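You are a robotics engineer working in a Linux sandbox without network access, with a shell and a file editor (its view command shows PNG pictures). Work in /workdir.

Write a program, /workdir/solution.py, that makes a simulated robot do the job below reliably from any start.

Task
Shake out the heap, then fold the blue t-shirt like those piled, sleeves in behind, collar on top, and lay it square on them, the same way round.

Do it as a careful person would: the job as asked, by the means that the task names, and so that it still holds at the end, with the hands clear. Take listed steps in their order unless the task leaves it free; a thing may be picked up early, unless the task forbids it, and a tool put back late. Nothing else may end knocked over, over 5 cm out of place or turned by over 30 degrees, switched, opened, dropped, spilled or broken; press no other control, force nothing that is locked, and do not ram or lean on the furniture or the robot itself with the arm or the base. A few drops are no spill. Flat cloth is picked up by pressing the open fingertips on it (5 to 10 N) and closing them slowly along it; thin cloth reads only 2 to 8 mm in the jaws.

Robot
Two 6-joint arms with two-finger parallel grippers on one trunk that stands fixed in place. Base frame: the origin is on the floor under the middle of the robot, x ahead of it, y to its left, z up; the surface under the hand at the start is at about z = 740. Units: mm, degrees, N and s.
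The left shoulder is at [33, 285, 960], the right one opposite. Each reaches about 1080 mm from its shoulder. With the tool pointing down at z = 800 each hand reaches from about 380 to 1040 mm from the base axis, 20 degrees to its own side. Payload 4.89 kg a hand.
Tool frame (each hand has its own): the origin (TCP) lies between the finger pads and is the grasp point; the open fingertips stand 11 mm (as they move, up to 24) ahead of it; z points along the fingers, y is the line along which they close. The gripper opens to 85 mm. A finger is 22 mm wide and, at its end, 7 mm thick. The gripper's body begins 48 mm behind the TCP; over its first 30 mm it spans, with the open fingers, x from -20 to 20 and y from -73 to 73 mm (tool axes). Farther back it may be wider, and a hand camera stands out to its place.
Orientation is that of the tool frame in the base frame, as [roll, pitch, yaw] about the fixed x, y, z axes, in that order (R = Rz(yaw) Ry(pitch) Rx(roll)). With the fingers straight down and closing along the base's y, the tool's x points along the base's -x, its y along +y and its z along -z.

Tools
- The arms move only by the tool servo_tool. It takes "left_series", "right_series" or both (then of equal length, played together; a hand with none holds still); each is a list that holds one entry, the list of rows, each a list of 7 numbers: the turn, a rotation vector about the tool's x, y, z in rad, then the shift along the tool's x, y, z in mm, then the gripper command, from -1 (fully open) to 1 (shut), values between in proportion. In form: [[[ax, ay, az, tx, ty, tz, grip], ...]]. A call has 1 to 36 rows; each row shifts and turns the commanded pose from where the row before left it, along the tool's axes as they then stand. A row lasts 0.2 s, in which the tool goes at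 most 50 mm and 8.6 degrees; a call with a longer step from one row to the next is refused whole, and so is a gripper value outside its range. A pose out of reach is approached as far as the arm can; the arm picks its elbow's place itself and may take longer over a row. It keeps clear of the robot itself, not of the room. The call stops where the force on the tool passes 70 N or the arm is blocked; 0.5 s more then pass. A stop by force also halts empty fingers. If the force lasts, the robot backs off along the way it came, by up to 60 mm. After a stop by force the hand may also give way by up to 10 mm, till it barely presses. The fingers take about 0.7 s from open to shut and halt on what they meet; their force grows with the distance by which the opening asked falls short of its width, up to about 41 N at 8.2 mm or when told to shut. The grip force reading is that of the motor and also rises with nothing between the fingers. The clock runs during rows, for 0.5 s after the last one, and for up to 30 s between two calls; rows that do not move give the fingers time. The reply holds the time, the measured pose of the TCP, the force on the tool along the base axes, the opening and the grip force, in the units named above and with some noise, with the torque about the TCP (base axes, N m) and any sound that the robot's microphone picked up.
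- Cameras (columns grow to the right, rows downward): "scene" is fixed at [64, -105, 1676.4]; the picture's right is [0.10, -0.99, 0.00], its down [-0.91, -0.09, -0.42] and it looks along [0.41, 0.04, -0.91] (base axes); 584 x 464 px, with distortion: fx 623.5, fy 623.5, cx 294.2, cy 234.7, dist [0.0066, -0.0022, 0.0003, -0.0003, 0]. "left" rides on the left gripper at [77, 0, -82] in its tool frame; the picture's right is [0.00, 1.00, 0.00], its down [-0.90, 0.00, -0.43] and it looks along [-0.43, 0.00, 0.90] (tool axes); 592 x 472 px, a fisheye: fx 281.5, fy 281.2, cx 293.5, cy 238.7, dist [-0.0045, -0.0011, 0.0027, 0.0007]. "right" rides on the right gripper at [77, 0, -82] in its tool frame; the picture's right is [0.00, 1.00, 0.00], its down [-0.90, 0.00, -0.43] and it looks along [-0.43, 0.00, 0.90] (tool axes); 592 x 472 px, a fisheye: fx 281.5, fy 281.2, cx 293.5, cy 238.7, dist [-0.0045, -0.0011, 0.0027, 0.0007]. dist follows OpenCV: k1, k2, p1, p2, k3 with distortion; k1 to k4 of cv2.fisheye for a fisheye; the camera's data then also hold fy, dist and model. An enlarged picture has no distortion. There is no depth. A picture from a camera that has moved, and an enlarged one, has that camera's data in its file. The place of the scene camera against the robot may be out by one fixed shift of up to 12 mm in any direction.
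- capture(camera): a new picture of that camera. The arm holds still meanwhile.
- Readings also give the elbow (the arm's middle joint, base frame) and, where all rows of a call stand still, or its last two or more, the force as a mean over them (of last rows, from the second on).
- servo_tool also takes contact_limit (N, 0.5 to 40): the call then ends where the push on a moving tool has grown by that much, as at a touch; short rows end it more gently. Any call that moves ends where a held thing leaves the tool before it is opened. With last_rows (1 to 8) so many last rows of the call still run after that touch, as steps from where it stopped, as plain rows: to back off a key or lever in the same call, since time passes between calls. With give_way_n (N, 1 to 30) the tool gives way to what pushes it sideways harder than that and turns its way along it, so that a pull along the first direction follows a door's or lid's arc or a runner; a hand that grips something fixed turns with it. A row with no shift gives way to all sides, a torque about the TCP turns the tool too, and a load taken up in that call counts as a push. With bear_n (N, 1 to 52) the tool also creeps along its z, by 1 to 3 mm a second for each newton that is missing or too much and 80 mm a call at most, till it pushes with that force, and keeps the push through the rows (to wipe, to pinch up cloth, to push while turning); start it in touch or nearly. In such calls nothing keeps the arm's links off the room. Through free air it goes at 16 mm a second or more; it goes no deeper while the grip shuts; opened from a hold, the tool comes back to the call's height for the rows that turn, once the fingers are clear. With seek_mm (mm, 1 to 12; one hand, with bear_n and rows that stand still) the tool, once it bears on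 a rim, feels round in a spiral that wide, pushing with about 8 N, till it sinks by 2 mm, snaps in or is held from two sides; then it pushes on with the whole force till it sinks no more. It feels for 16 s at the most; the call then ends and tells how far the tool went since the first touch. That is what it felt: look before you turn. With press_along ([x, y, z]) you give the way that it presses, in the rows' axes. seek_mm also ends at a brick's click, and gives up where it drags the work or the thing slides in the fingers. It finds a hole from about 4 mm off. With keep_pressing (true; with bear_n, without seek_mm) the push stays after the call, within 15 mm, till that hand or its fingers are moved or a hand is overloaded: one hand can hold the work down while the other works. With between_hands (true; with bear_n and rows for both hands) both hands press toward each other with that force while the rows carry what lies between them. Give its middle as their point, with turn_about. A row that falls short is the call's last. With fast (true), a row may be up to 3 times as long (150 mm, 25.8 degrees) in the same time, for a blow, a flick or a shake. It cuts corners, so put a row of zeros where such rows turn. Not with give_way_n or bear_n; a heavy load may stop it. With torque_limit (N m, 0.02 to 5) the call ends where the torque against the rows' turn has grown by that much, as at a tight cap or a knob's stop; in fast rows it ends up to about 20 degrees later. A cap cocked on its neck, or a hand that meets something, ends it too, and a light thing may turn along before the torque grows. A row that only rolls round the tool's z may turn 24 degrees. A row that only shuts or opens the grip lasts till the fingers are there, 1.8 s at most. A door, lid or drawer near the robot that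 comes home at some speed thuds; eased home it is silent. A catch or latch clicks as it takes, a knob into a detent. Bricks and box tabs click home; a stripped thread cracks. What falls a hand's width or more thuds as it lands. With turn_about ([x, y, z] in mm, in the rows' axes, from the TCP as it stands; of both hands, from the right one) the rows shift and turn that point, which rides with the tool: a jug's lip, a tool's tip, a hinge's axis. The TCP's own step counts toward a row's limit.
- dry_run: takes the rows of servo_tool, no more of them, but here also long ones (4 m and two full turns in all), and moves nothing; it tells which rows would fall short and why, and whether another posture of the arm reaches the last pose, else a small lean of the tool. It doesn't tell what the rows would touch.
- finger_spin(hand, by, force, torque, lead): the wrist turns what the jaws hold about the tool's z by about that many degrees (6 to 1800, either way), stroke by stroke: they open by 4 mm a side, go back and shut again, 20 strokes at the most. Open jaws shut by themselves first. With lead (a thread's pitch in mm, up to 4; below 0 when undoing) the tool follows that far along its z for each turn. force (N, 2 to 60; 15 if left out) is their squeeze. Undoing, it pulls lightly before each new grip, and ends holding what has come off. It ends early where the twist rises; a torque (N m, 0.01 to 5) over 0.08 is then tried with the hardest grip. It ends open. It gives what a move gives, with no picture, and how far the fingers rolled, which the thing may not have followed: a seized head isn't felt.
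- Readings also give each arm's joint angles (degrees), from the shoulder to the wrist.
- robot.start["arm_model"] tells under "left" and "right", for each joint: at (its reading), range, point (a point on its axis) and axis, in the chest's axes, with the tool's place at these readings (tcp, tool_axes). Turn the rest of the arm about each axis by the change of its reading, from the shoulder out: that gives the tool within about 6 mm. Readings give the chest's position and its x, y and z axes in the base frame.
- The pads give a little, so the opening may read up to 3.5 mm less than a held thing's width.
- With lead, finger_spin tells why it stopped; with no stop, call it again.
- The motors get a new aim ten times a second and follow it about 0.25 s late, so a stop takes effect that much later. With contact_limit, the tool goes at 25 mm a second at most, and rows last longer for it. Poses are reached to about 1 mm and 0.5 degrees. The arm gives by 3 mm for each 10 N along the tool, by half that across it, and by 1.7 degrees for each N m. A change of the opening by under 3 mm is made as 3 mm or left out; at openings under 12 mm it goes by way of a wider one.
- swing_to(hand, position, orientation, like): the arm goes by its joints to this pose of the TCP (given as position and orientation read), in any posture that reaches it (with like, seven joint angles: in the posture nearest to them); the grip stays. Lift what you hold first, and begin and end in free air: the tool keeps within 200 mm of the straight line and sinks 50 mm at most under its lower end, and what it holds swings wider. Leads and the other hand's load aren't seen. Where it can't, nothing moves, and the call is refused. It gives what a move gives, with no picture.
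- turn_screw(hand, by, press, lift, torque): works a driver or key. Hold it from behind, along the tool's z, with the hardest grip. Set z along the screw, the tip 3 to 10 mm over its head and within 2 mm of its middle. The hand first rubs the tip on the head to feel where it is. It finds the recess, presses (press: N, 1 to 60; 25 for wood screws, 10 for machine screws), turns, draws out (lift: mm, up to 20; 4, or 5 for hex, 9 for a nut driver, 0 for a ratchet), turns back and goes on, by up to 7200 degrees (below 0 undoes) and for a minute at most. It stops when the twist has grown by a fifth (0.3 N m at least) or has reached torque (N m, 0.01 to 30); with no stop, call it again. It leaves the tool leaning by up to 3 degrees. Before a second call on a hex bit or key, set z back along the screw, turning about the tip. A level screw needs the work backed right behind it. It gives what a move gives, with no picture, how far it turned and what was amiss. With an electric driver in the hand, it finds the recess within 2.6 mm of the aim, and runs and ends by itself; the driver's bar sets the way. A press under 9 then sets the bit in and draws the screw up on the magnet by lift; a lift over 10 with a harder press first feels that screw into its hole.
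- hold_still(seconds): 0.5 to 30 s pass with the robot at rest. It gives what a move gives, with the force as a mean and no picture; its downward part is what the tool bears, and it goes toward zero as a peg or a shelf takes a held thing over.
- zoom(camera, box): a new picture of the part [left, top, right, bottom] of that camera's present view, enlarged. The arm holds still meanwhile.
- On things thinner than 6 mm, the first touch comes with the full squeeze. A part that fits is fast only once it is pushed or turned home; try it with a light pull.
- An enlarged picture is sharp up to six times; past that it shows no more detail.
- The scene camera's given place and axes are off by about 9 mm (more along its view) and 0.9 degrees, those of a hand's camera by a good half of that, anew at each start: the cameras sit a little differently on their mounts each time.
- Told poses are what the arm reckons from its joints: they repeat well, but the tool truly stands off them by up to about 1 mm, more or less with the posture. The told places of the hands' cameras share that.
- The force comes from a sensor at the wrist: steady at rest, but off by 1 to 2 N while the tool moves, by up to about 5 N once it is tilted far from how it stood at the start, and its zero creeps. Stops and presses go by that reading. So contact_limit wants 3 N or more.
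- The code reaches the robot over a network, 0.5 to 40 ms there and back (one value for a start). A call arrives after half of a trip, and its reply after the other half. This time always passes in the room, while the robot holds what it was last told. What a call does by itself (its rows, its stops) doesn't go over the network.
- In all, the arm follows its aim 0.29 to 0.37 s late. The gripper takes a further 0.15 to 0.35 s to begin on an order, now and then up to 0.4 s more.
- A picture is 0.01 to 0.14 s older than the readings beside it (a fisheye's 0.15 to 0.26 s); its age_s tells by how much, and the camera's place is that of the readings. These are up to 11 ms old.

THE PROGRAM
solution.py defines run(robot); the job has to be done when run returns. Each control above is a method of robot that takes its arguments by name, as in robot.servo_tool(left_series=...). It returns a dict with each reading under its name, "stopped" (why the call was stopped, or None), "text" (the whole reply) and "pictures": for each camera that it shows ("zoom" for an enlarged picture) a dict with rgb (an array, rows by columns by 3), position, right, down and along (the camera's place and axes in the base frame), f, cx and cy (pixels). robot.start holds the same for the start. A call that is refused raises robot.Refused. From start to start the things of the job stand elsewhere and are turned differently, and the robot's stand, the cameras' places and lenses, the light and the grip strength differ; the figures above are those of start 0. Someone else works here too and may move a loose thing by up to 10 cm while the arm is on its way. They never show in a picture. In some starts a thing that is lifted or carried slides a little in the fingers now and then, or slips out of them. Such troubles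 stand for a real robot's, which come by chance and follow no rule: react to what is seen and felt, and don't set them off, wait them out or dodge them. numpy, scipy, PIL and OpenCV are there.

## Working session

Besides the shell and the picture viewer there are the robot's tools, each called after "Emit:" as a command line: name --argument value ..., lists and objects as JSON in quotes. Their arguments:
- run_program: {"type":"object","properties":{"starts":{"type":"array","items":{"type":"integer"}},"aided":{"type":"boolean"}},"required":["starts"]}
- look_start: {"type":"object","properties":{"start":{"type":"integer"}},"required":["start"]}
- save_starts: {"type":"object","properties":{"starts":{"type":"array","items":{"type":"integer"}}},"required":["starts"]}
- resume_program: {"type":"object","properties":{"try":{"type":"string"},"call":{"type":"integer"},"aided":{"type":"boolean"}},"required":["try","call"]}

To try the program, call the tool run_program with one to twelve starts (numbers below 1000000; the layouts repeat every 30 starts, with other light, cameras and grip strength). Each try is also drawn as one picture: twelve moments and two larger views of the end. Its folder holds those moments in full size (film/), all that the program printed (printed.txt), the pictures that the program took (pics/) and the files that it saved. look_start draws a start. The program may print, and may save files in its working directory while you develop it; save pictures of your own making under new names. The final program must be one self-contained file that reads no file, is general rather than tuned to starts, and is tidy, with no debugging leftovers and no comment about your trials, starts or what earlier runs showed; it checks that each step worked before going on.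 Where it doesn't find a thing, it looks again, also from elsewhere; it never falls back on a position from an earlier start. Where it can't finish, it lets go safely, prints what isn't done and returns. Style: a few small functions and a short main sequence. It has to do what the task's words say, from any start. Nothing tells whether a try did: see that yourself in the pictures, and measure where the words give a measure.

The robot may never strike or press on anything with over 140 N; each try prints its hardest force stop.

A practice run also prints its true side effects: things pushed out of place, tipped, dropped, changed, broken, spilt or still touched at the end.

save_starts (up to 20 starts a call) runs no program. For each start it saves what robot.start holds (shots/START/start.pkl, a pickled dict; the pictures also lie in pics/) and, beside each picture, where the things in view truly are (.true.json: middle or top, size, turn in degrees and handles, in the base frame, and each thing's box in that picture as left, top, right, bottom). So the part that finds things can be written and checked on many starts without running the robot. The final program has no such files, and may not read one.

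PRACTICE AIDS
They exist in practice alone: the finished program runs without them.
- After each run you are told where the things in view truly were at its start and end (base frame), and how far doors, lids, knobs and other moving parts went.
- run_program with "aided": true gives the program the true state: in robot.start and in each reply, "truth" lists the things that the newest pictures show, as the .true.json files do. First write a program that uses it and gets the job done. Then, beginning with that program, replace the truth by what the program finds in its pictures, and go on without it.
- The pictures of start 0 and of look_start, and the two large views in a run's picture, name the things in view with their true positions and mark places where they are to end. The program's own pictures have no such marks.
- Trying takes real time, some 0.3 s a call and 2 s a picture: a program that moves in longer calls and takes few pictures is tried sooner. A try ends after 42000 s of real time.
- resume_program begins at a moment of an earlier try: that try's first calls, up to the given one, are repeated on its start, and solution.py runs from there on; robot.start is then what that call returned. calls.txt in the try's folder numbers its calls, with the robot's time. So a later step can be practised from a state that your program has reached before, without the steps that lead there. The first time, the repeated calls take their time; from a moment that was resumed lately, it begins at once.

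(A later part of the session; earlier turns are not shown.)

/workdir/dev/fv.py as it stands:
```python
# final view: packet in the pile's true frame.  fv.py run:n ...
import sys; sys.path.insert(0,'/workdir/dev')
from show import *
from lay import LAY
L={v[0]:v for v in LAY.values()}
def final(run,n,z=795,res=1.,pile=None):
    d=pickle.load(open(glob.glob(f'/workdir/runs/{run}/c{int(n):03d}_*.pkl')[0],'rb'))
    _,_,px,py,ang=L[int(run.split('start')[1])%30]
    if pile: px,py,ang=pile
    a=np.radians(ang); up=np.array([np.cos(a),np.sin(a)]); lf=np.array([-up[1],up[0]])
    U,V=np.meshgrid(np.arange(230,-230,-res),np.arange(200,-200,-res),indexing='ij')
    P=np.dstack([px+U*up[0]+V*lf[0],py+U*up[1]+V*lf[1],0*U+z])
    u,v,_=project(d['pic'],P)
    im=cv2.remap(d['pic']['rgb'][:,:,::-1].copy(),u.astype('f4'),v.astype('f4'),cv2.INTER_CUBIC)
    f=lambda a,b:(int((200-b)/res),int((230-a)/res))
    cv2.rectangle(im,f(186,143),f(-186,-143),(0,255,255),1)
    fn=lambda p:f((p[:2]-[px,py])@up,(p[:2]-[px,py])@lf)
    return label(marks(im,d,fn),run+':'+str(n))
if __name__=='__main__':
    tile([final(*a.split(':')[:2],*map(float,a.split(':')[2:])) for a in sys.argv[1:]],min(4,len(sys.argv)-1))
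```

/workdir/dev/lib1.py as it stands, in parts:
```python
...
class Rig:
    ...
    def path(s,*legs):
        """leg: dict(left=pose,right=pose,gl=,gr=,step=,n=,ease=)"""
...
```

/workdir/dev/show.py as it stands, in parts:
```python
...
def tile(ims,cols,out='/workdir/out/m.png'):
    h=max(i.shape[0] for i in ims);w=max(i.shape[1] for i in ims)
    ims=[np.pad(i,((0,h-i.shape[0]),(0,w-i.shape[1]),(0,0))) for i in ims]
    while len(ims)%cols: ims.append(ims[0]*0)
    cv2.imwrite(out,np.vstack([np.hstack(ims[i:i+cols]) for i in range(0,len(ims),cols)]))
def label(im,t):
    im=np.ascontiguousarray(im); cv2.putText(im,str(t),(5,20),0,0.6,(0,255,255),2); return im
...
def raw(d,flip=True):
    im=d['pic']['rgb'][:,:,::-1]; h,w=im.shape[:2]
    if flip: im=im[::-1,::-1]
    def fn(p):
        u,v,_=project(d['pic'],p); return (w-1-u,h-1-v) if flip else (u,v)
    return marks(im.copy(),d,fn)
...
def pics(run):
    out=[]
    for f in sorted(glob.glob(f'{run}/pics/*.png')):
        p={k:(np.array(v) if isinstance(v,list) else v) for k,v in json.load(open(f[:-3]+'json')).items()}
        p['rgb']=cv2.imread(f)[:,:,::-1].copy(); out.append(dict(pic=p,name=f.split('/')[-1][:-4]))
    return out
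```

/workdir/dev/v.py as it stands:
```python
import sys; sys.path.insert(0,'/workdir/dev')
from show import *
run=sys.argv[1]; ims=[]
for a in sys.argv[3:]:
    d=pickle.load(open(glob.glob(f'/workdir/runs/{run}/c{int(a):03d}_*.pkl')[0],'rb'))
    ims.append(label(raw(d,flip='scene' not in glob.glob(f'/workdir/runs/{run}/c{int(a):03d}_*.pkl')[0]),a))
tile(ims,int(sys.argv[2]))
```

```bash
cd /workdir; python3 dev/v.py 015_start5 3 14 21 22 27 37 38; cp out/m.png out/a.png; python3 dev/fv.py 015_start5:38:800 014_start5:24:800; cp out/m.png out/b.png; grep -A22 '^#9' runs/015_start5/texts.txt | head -40
```

```text
#9
time: 89.3
left_position: [790.8, 461.6, 766.6]
left_orientation: [179.9, -0.4, 80.5]
left_force: [0.3, -0.3, 9.1]
left_mean force: [0.34, -0.25, 8.98]
left_torque: [-0.11, -0.05, 0.0]
left_grip_width: 5.4
left_grasp_force: 6.0
left_joint angles: [-13.7, 47.0, 0.0, 81.1, 128.3, 90.3, -113.2]
left_elbow: [363.9, 487.0, 1249.9]
right_position: [693.1, -115.8, 766.0]
right_orientation: [-179.7, -0.1, -99.7]
right_force: [-1.1, -0.5, 8.4]
right_mean force: [-1.22, -0.36, 8.65]
right_torque: [0.07, 0.08, -0.01]
right_grip_width: 4.8
right_grasp_force: 7.1
right_joint angles: [14.8, 43.9, 0.0, 87.4, 131.5, 90.3, -65.5]
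right_elbow: [343.0, -338.0, 1266.2]
left joints allow a turn about the tool's z of: [60.0, -280.0]
right joints allow a turn about the tool's z of: [240.0, -110.0]
chest position: [-0.3, -0.1, 960.1]
```

View /workdir/out/a.png

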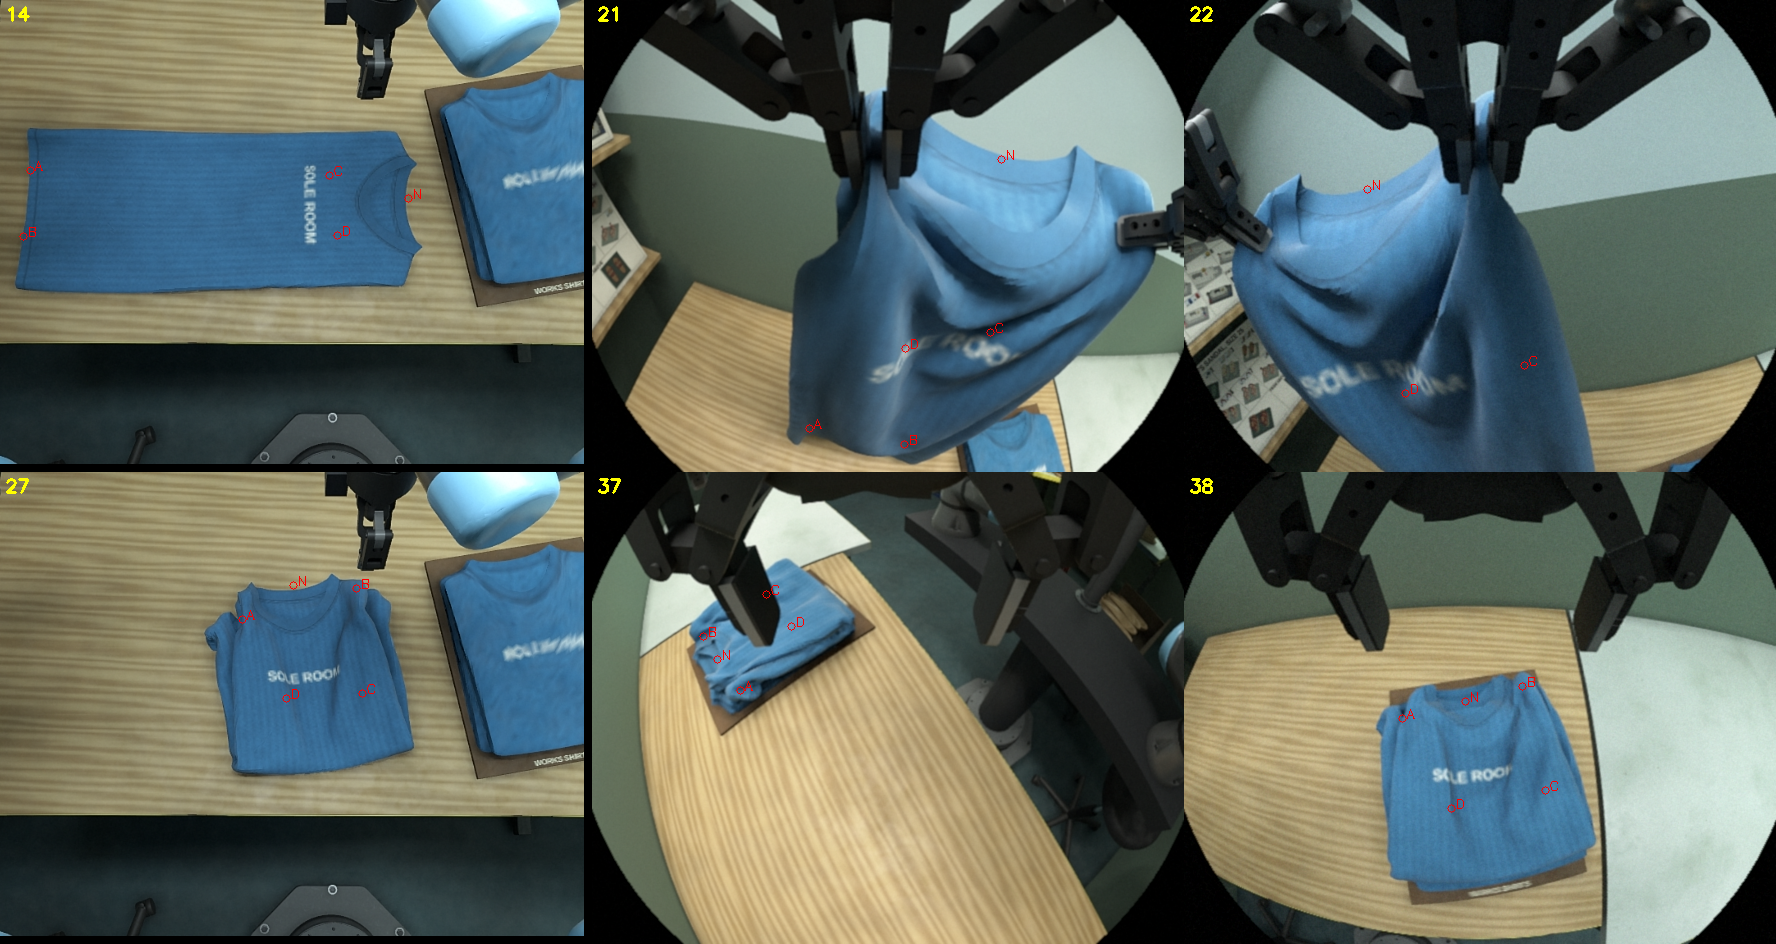

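View /workdir/out/b.png

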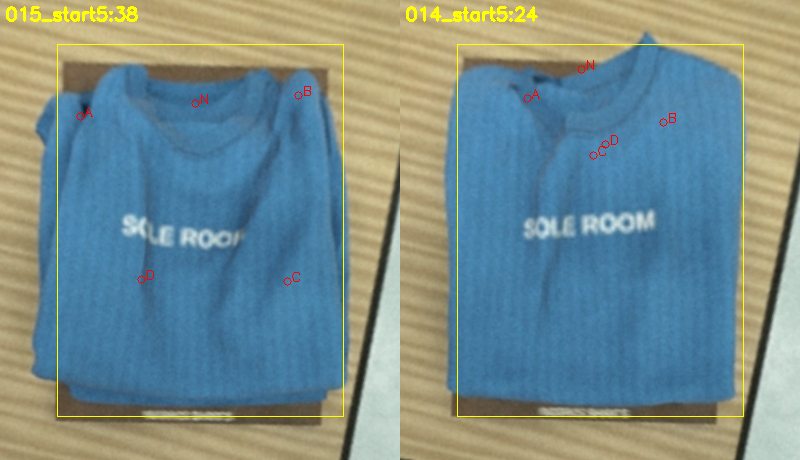

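View /workdir/out/m.png

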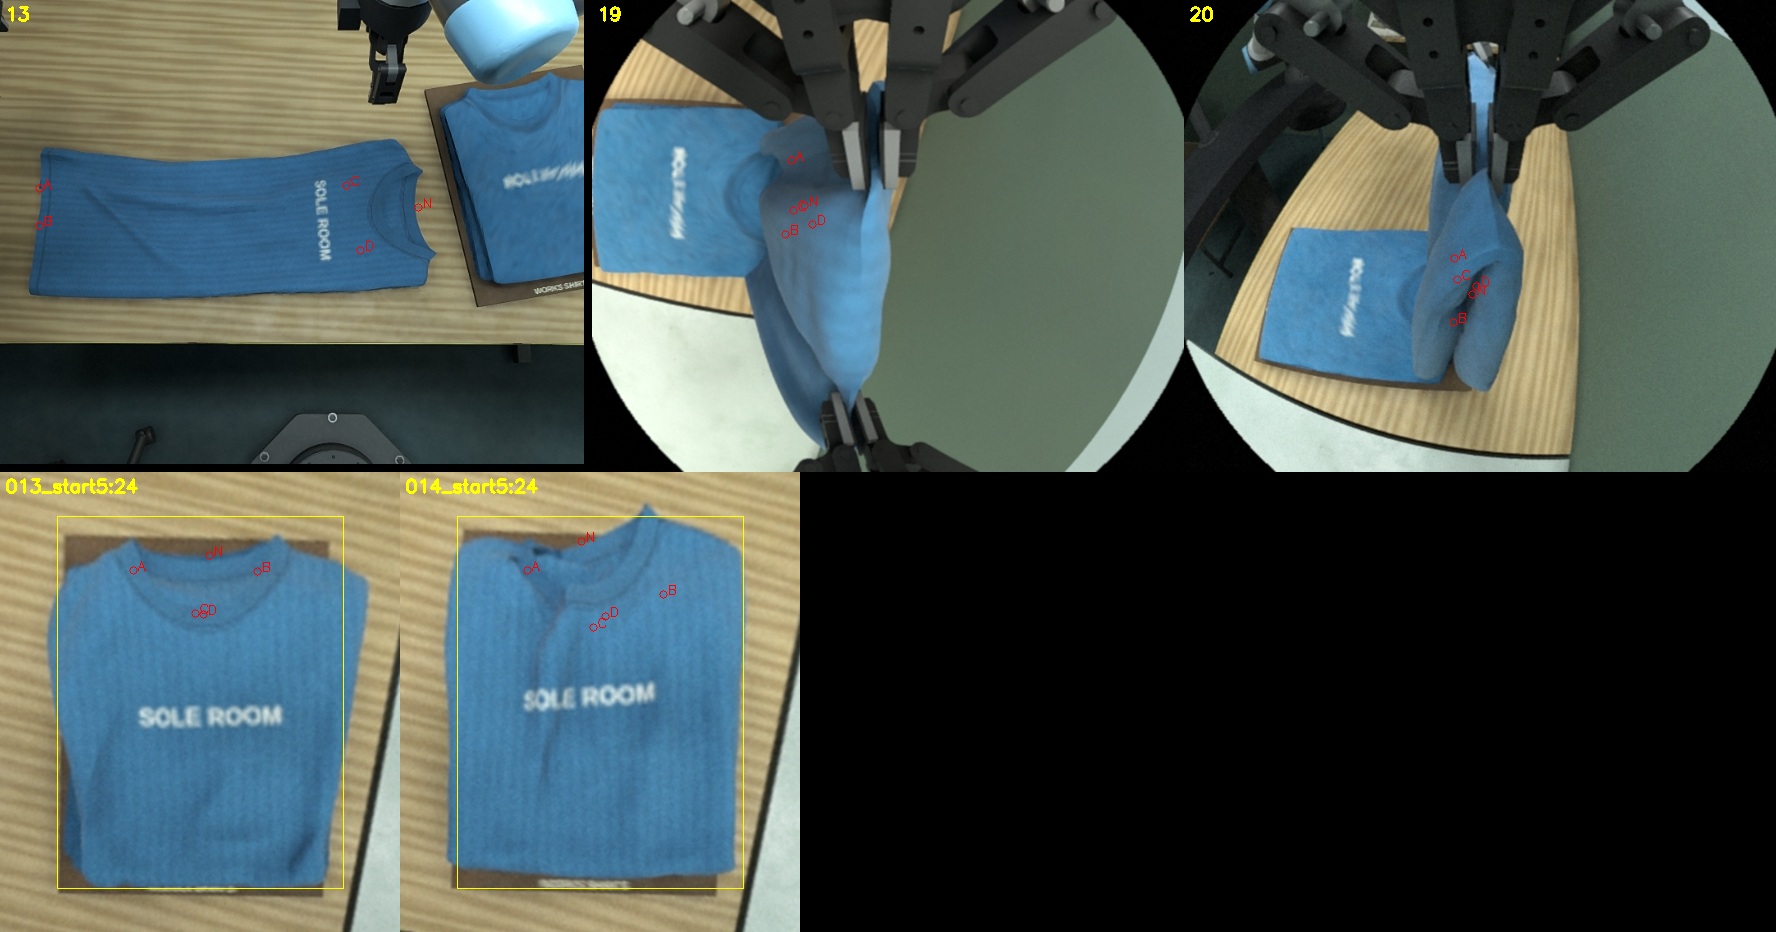

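```bash
cd /workdir; for s in 3 13 8 20 9 19 29 5 23 25 21 27; do echo "== $s: $(grep -o 'lift.*' runs/006_start$s/printed.txt | sed 's/.*| r/r/' | grep -o 'w[0-9.]*')  $(grep ' near ' runs/006_start$s/printed.txt | grep -o '| [lr] \[[^]]*\]' | tr '\n' ' ') swap $(grep ' swap ' runs/006_start$s/printed.txt | grep -o ' w[0-9.]*'| tr '\n' ' ') $(grep span runs/006_start$s/printed.txt) $(grep ' spread ' runs/006_start$s/printed.txt | grep -o ' w[0-9.]*'| tr '\n' ' ')"; done
cat > /tmp/a.py <<'E'
import sys; sys.path.insert(0,'/workdir/dev')
from show import *
ims=[];im2=[]
for s in [3,13,8,20,9,19,29,5,23,25,21,27]:
    P={p['name']:p for p in pics(f'runs/006_start{s}')}
    for k in('004_left','015_right'):
        k=k if k in P else [n for n in P if 'right' in n][2]
        ims.append(label(cv2.resize(raw(P[k]),None,fx=.5,fy=.5,interpolation=cv2.INTER_AREA),f'{s} {k}'))
tile(ims,6)
E
python3 /tmp/a.py
```

```text
== 3: w8.4  | l [642.4 131.9 939.1] | r [ 505.1   72.3 1448.5]  swap  w2.4  w85.2  span 286.0  w2.4  w1.9 
== 13: w8.1  | l [502.1 115.  913.8] | r [ 666.    49.5 1403.1]  swap  w2.7  w85.3  span 335.0  w2.7  w0.0 
== 8: w8.8  | l [ 678.4  100.3 1089.1] | r [ 611.8   69.5 1624.3]  swap  w4.5  w84.8  span 112.0  w4.0  w8.0 
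== 20: w9.4  | l [651.2  73.2 942.7] | r [ 501.7    9.1 1435.8]  swap  w2.9  w85.3  span 299.0  w2.9  w0.0 
== 9: w10.0  | l [ 664.2  230.  1079.7] | r [ 604.3  100.6 1311.8]  swap  w3.6  w85.2  span 422.0  w3.6  w7.2 
== 19: w8.8  | l [597.4 133.4 936.4] | r [ 500.1  -34.2 1079.9]  swap  w1.5  w85.2  span 657.0  w1.5  w4.5 
== 29: w8.0  | l [606.3 208.6 901.8] | r [ 647.4  121.7 1094.7]  swap  w2.4  w85.2  span 641.0  w2.4  w2.4 
== 5: w8.5  | l [591.6 198.5 892.9] | r [ 576.    35.9 1094.9]  swap  w2.4  w85.3  span 641.0  w2.4  w1.7 
== 23: w7.0  | l [626.  212.7 921.8]  swap  w1.9  w85.1   
== 25: w10.3  | l [ 658.3  166.5 1081.6]  swap  w3.4  w85.1   
== 21: w7.9  | l [602.7 144.1 914.4]  swap  w1.7  w84.7   
== 27: w9.2  | l [589.7  58.5 939.5]  swap  w2.4  w85.2   
```

View /workdir/out/m.png

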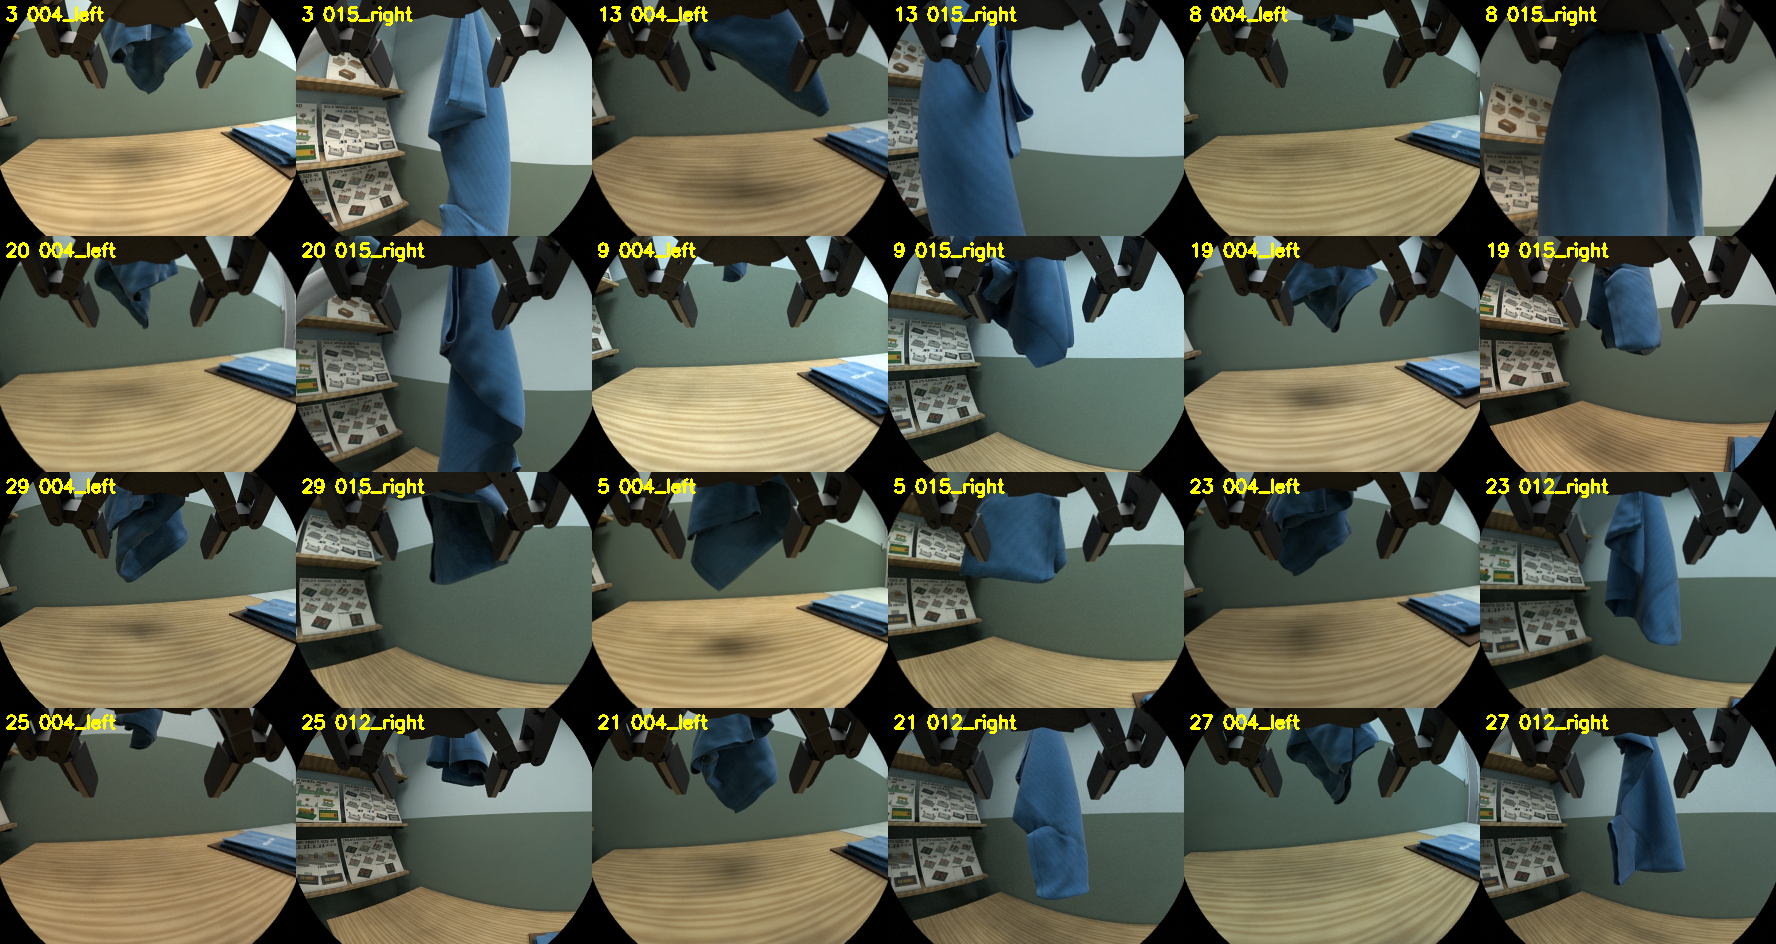

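```bash
cd /workdir; tail -4 runs/006_start19/printed.txt | cut -c1-300; cat > /tmp/a.py <<'E'
import sys; sys.path.insert(0,'/workdir/dev')
from show import *
ims=[]
for s in [19,29,5]:
    P={p['name']:p for p in pics(f'runs/006_start{s}')}
    for k in('020_scene','024_scene','022_left','023_right'):
        ims.append(label(cv2.resize(raw(P[k],'scene' not in k),None,fx=.62,fy=.62,interpolation=cv2.INTER_AREA),f'{s} {k}'))
tile(ims,4)
E
python3 /tmp/a.py
```

```text
chest position: [-2.6, 0.6, 960.0]
chest axes: [[1.0, 0.0011, 0.0036], [-0.0011, 1.0, -0.0007], [-0.0036, 0.0007, 1.0]]
stops so far: 1
stopped in row 11 (left hand): the arm was blocked; the commanded pose is now the measured one
```

View /workdir/out/m.png

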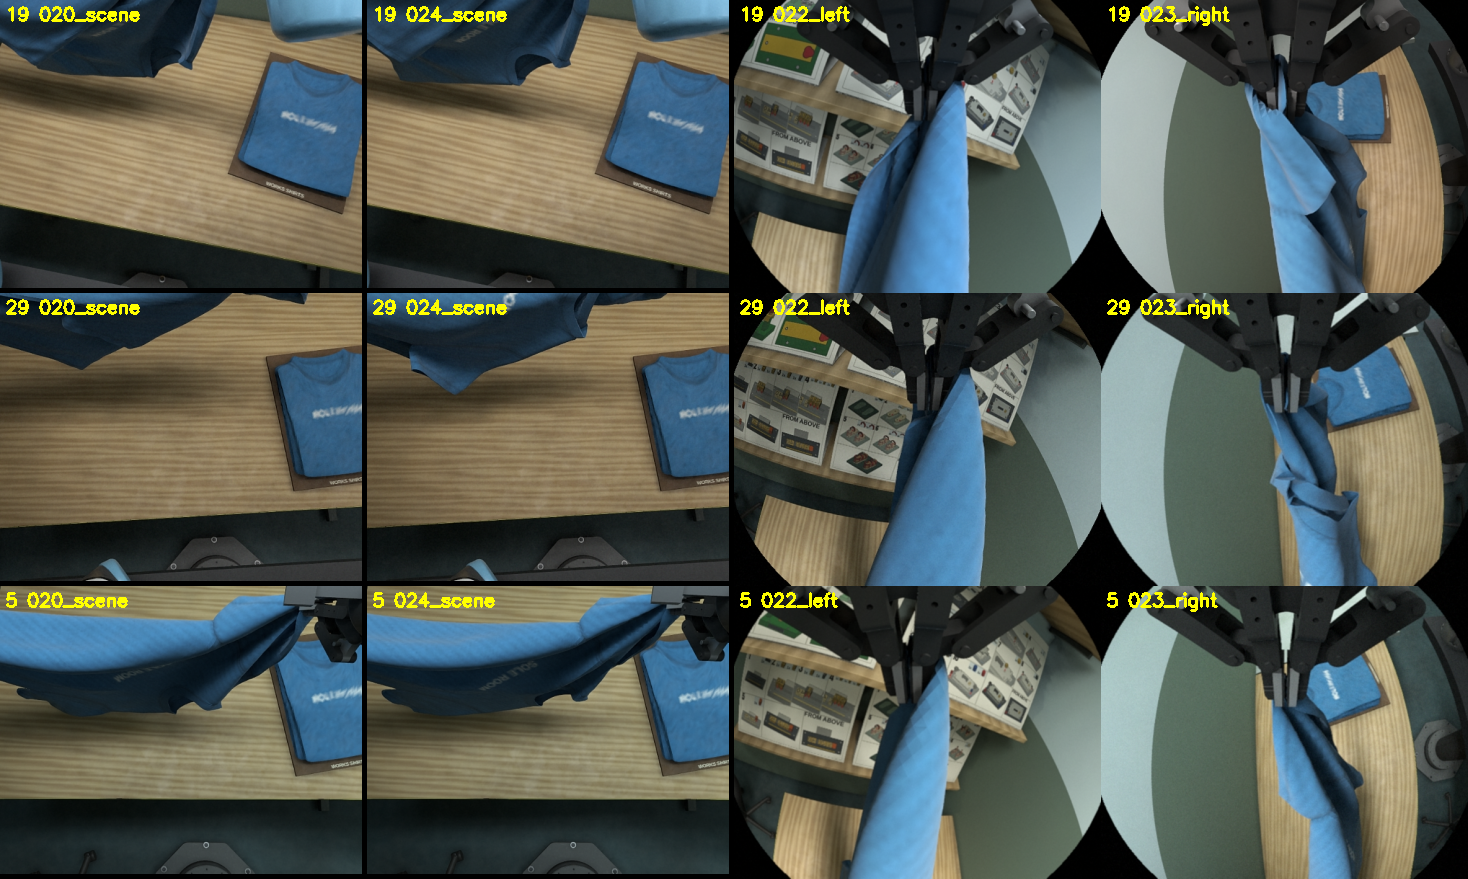

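```bash
cd /workdir; cat dev/e4.py; grep -v cap runs/012_start5/log.txt | cut -c1-170 | head -24; cat dev/t4.py | head -30
```

```text
def run(robot):
    arms = Arms(Logged(robot))
    bench = Bench(survey(arms)); note(bench.near, bench.far, bench.left, vars(bench.pile))
    arms.go(look_poses(bench))
    shirt = look(arms, bench); f = tell(shirt)[0]
    hem, sh = (f.hem_corner(), f.shoulder(140)) if f.score > .65 else (np.array([900., 635]), np.array([448., 228]))
    note('C1', hem, sh)
    if hem[1] > bench.left - 60: note('hem near the edge')
    line = bearing(hem - sh)
    pinch(arms, {LEFT: (hem, easy_yaw(LEFT, hem, -90)), RIGHT: (sh, easy_yaw(RIGHT, sh, line))})
    snap(arms, 'pinched', HANDS)
    spread(arms, bench, -1, 720)
    shirt = look(arms, bench); snap(arms, 'C1', ['scene']); fl = [f for f in tell(shirt) if f.square() and f.score > .6]
    if not fl: return
    fold_sides(arms, bench, fl[0], bench.pile.width + 5)
    shirt = look(arms, bench); snap(arms, 'C2', ['scene']); strip = Strip(shirt); tell_strip(strip)
    if strip.width(360) > 340 or strip.bulge > 60: return
    lay_on_pile(arms, bench, strip)
    snap(arms, 'end', HANDS)
#1 rows 4 t=39.2 (+2.2) real 5 |l [ 542  262 1223] F[-0.1  0.2  0. ] w85.3 |r [ 541 -259 1224] F[-0.1 -0.1  0.5] w85.3 
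394.0 1106.0 676.0 {'angle': np.float64(10.755595035601232), 'top': 785.0, 'share': np.float64(0.9811320754716981), 'length': np.float64(348.6573286562773), 'width': np.f
#4 rows 5 t=42.0 (+2.8) real 4 |l [ 708  464 1105] F[-0.6 -0.4  0.6] w85.3 |r [ 711   25 1102] F[0.5 0.3 0.2] w85.3 
flank -1 score 0.98 share 0.99 [507.5  66.3] 221.84 corner 0.75 False letters 2476.0
flank 1 score 0.41 share 0.49 [488.6 504.6] 142.15 corner 0.71 False letters 0.0
C1 [910. 638.] [447.6 200.7]
hem near the edge
#7 rows 7 t=45.2 (+3.2) real 20 |l [909 639 764] F[-0.7 -0.6  1.7] w50.3 |r [446 200 767] F[-0.4  0.5  0.1] w50.3 
#8 rows 1 bear t=46.0 (+0.8) real 13 |l [910 638 763] F[-0.5 -0.2  2.2] w50.7 |r [445 200 764] F[ 0.5 -0.1  0.2] w50.3 
#9 rows 7 bear t=54.8 (+8.8) real 224 |l [910 638 766] F[-2.1 -0.2  9.1] w3.7 |r [447 201 766] F[ 1.  -1.6  9.4] w4.1 
snap pinched
#12 rows 13 t=58.9 (+4.1) real 93 |l [ 974  562 1272] F[-1.7 -0.3  0.3] w3.1 |r [ 972  -46 1262] F[ 0.2  3.2 -1.4] w4.1 
#13 rows 1 t=60.5 (+1.6) real 62 |l [ 973  562 1278] F[-1.8 -1.2 -0.6] w3.1 |r [ 972  -80 1272] F[ 0.1  4.1 -1.3] w4.1 
stretch 641.44 2.65 1.75
#14 rows 1 t=61.2 (+0.7) real 24 |l [ 974  562 1277] F[-1.9 -1.5 -0.2] w3.1 |r [ 972  -94 1273] F[-0.2  5.5 -2. ] w4.1 
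stretch 656.44 3.5 1.75
#15 rows 25 t=67.7 (+6.5) real 130 |l [435 568 777] F[-0.1 -1.8  0.8] w3.1 |r [431 -91 779] F[0.7 1.7 0.2] w3.7 
#16 rows 8 t=71.3 (+3.6) real 43 |l [ 710  468 1105] F[-0.9 -0.1  0. ] w85.3 |r [ 711   24 1104] F[ 0.2 -0.1  0.1] w85.3 
snap C1
flank 1 score 0.62 share 0.62 [ 536.3 -138.1] 258.78 corner 1.0 True letters 2668.0
flank -1 score 0.52 share 0.54 [810.  -77.8] 306.46 corner 0.0 False letters 1156.0
fold [ 684.8 -119.6] [783.2 461.8] 1
#20 rows 6 t=73.6 (+2.3) real 13 |l [783 463 766] F[-0.1 -0.2  1.2] w50.0 |r [ 684 -118  766] F[ 0.6 -0.2  0.5] w50.3 
#21 rows 1 bear t=74.3 (+0.7) real 17 |l [783 463 764] F[ 0.  -0.5  3.1] w50.0 |r [ 684 -118  763] F[0.3 0.5 1.9] w50.3 
import sys,glob; sys.path[:0]=['/workdir','/workdir/dev']
import solution as S
from m3 import bench
from lay import LAY
from show import pics
L={v[0]:v for v in LAY.values()}
for s in range(30):
    b=bench(s); print(s,L[s][1],b.near,b.far,b.left,round(b.left-L[s][3]),round(b.left-b.pile.left), end=' | ')
D=[d['pic'] for d in pics('/workdir/runs/010_start5') if d['name'][:3]!='000']
print([d['name'] for d in pics('/workdir/runs/010_start5')])
import pickle
b=S.Bench([pickle.load(open(f'/workdir/runs/010_start5/{n}.pkl','rb'))['pic'] for n in('c002_left','c003_right')]); print(b.near,b.far,b.left)
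```

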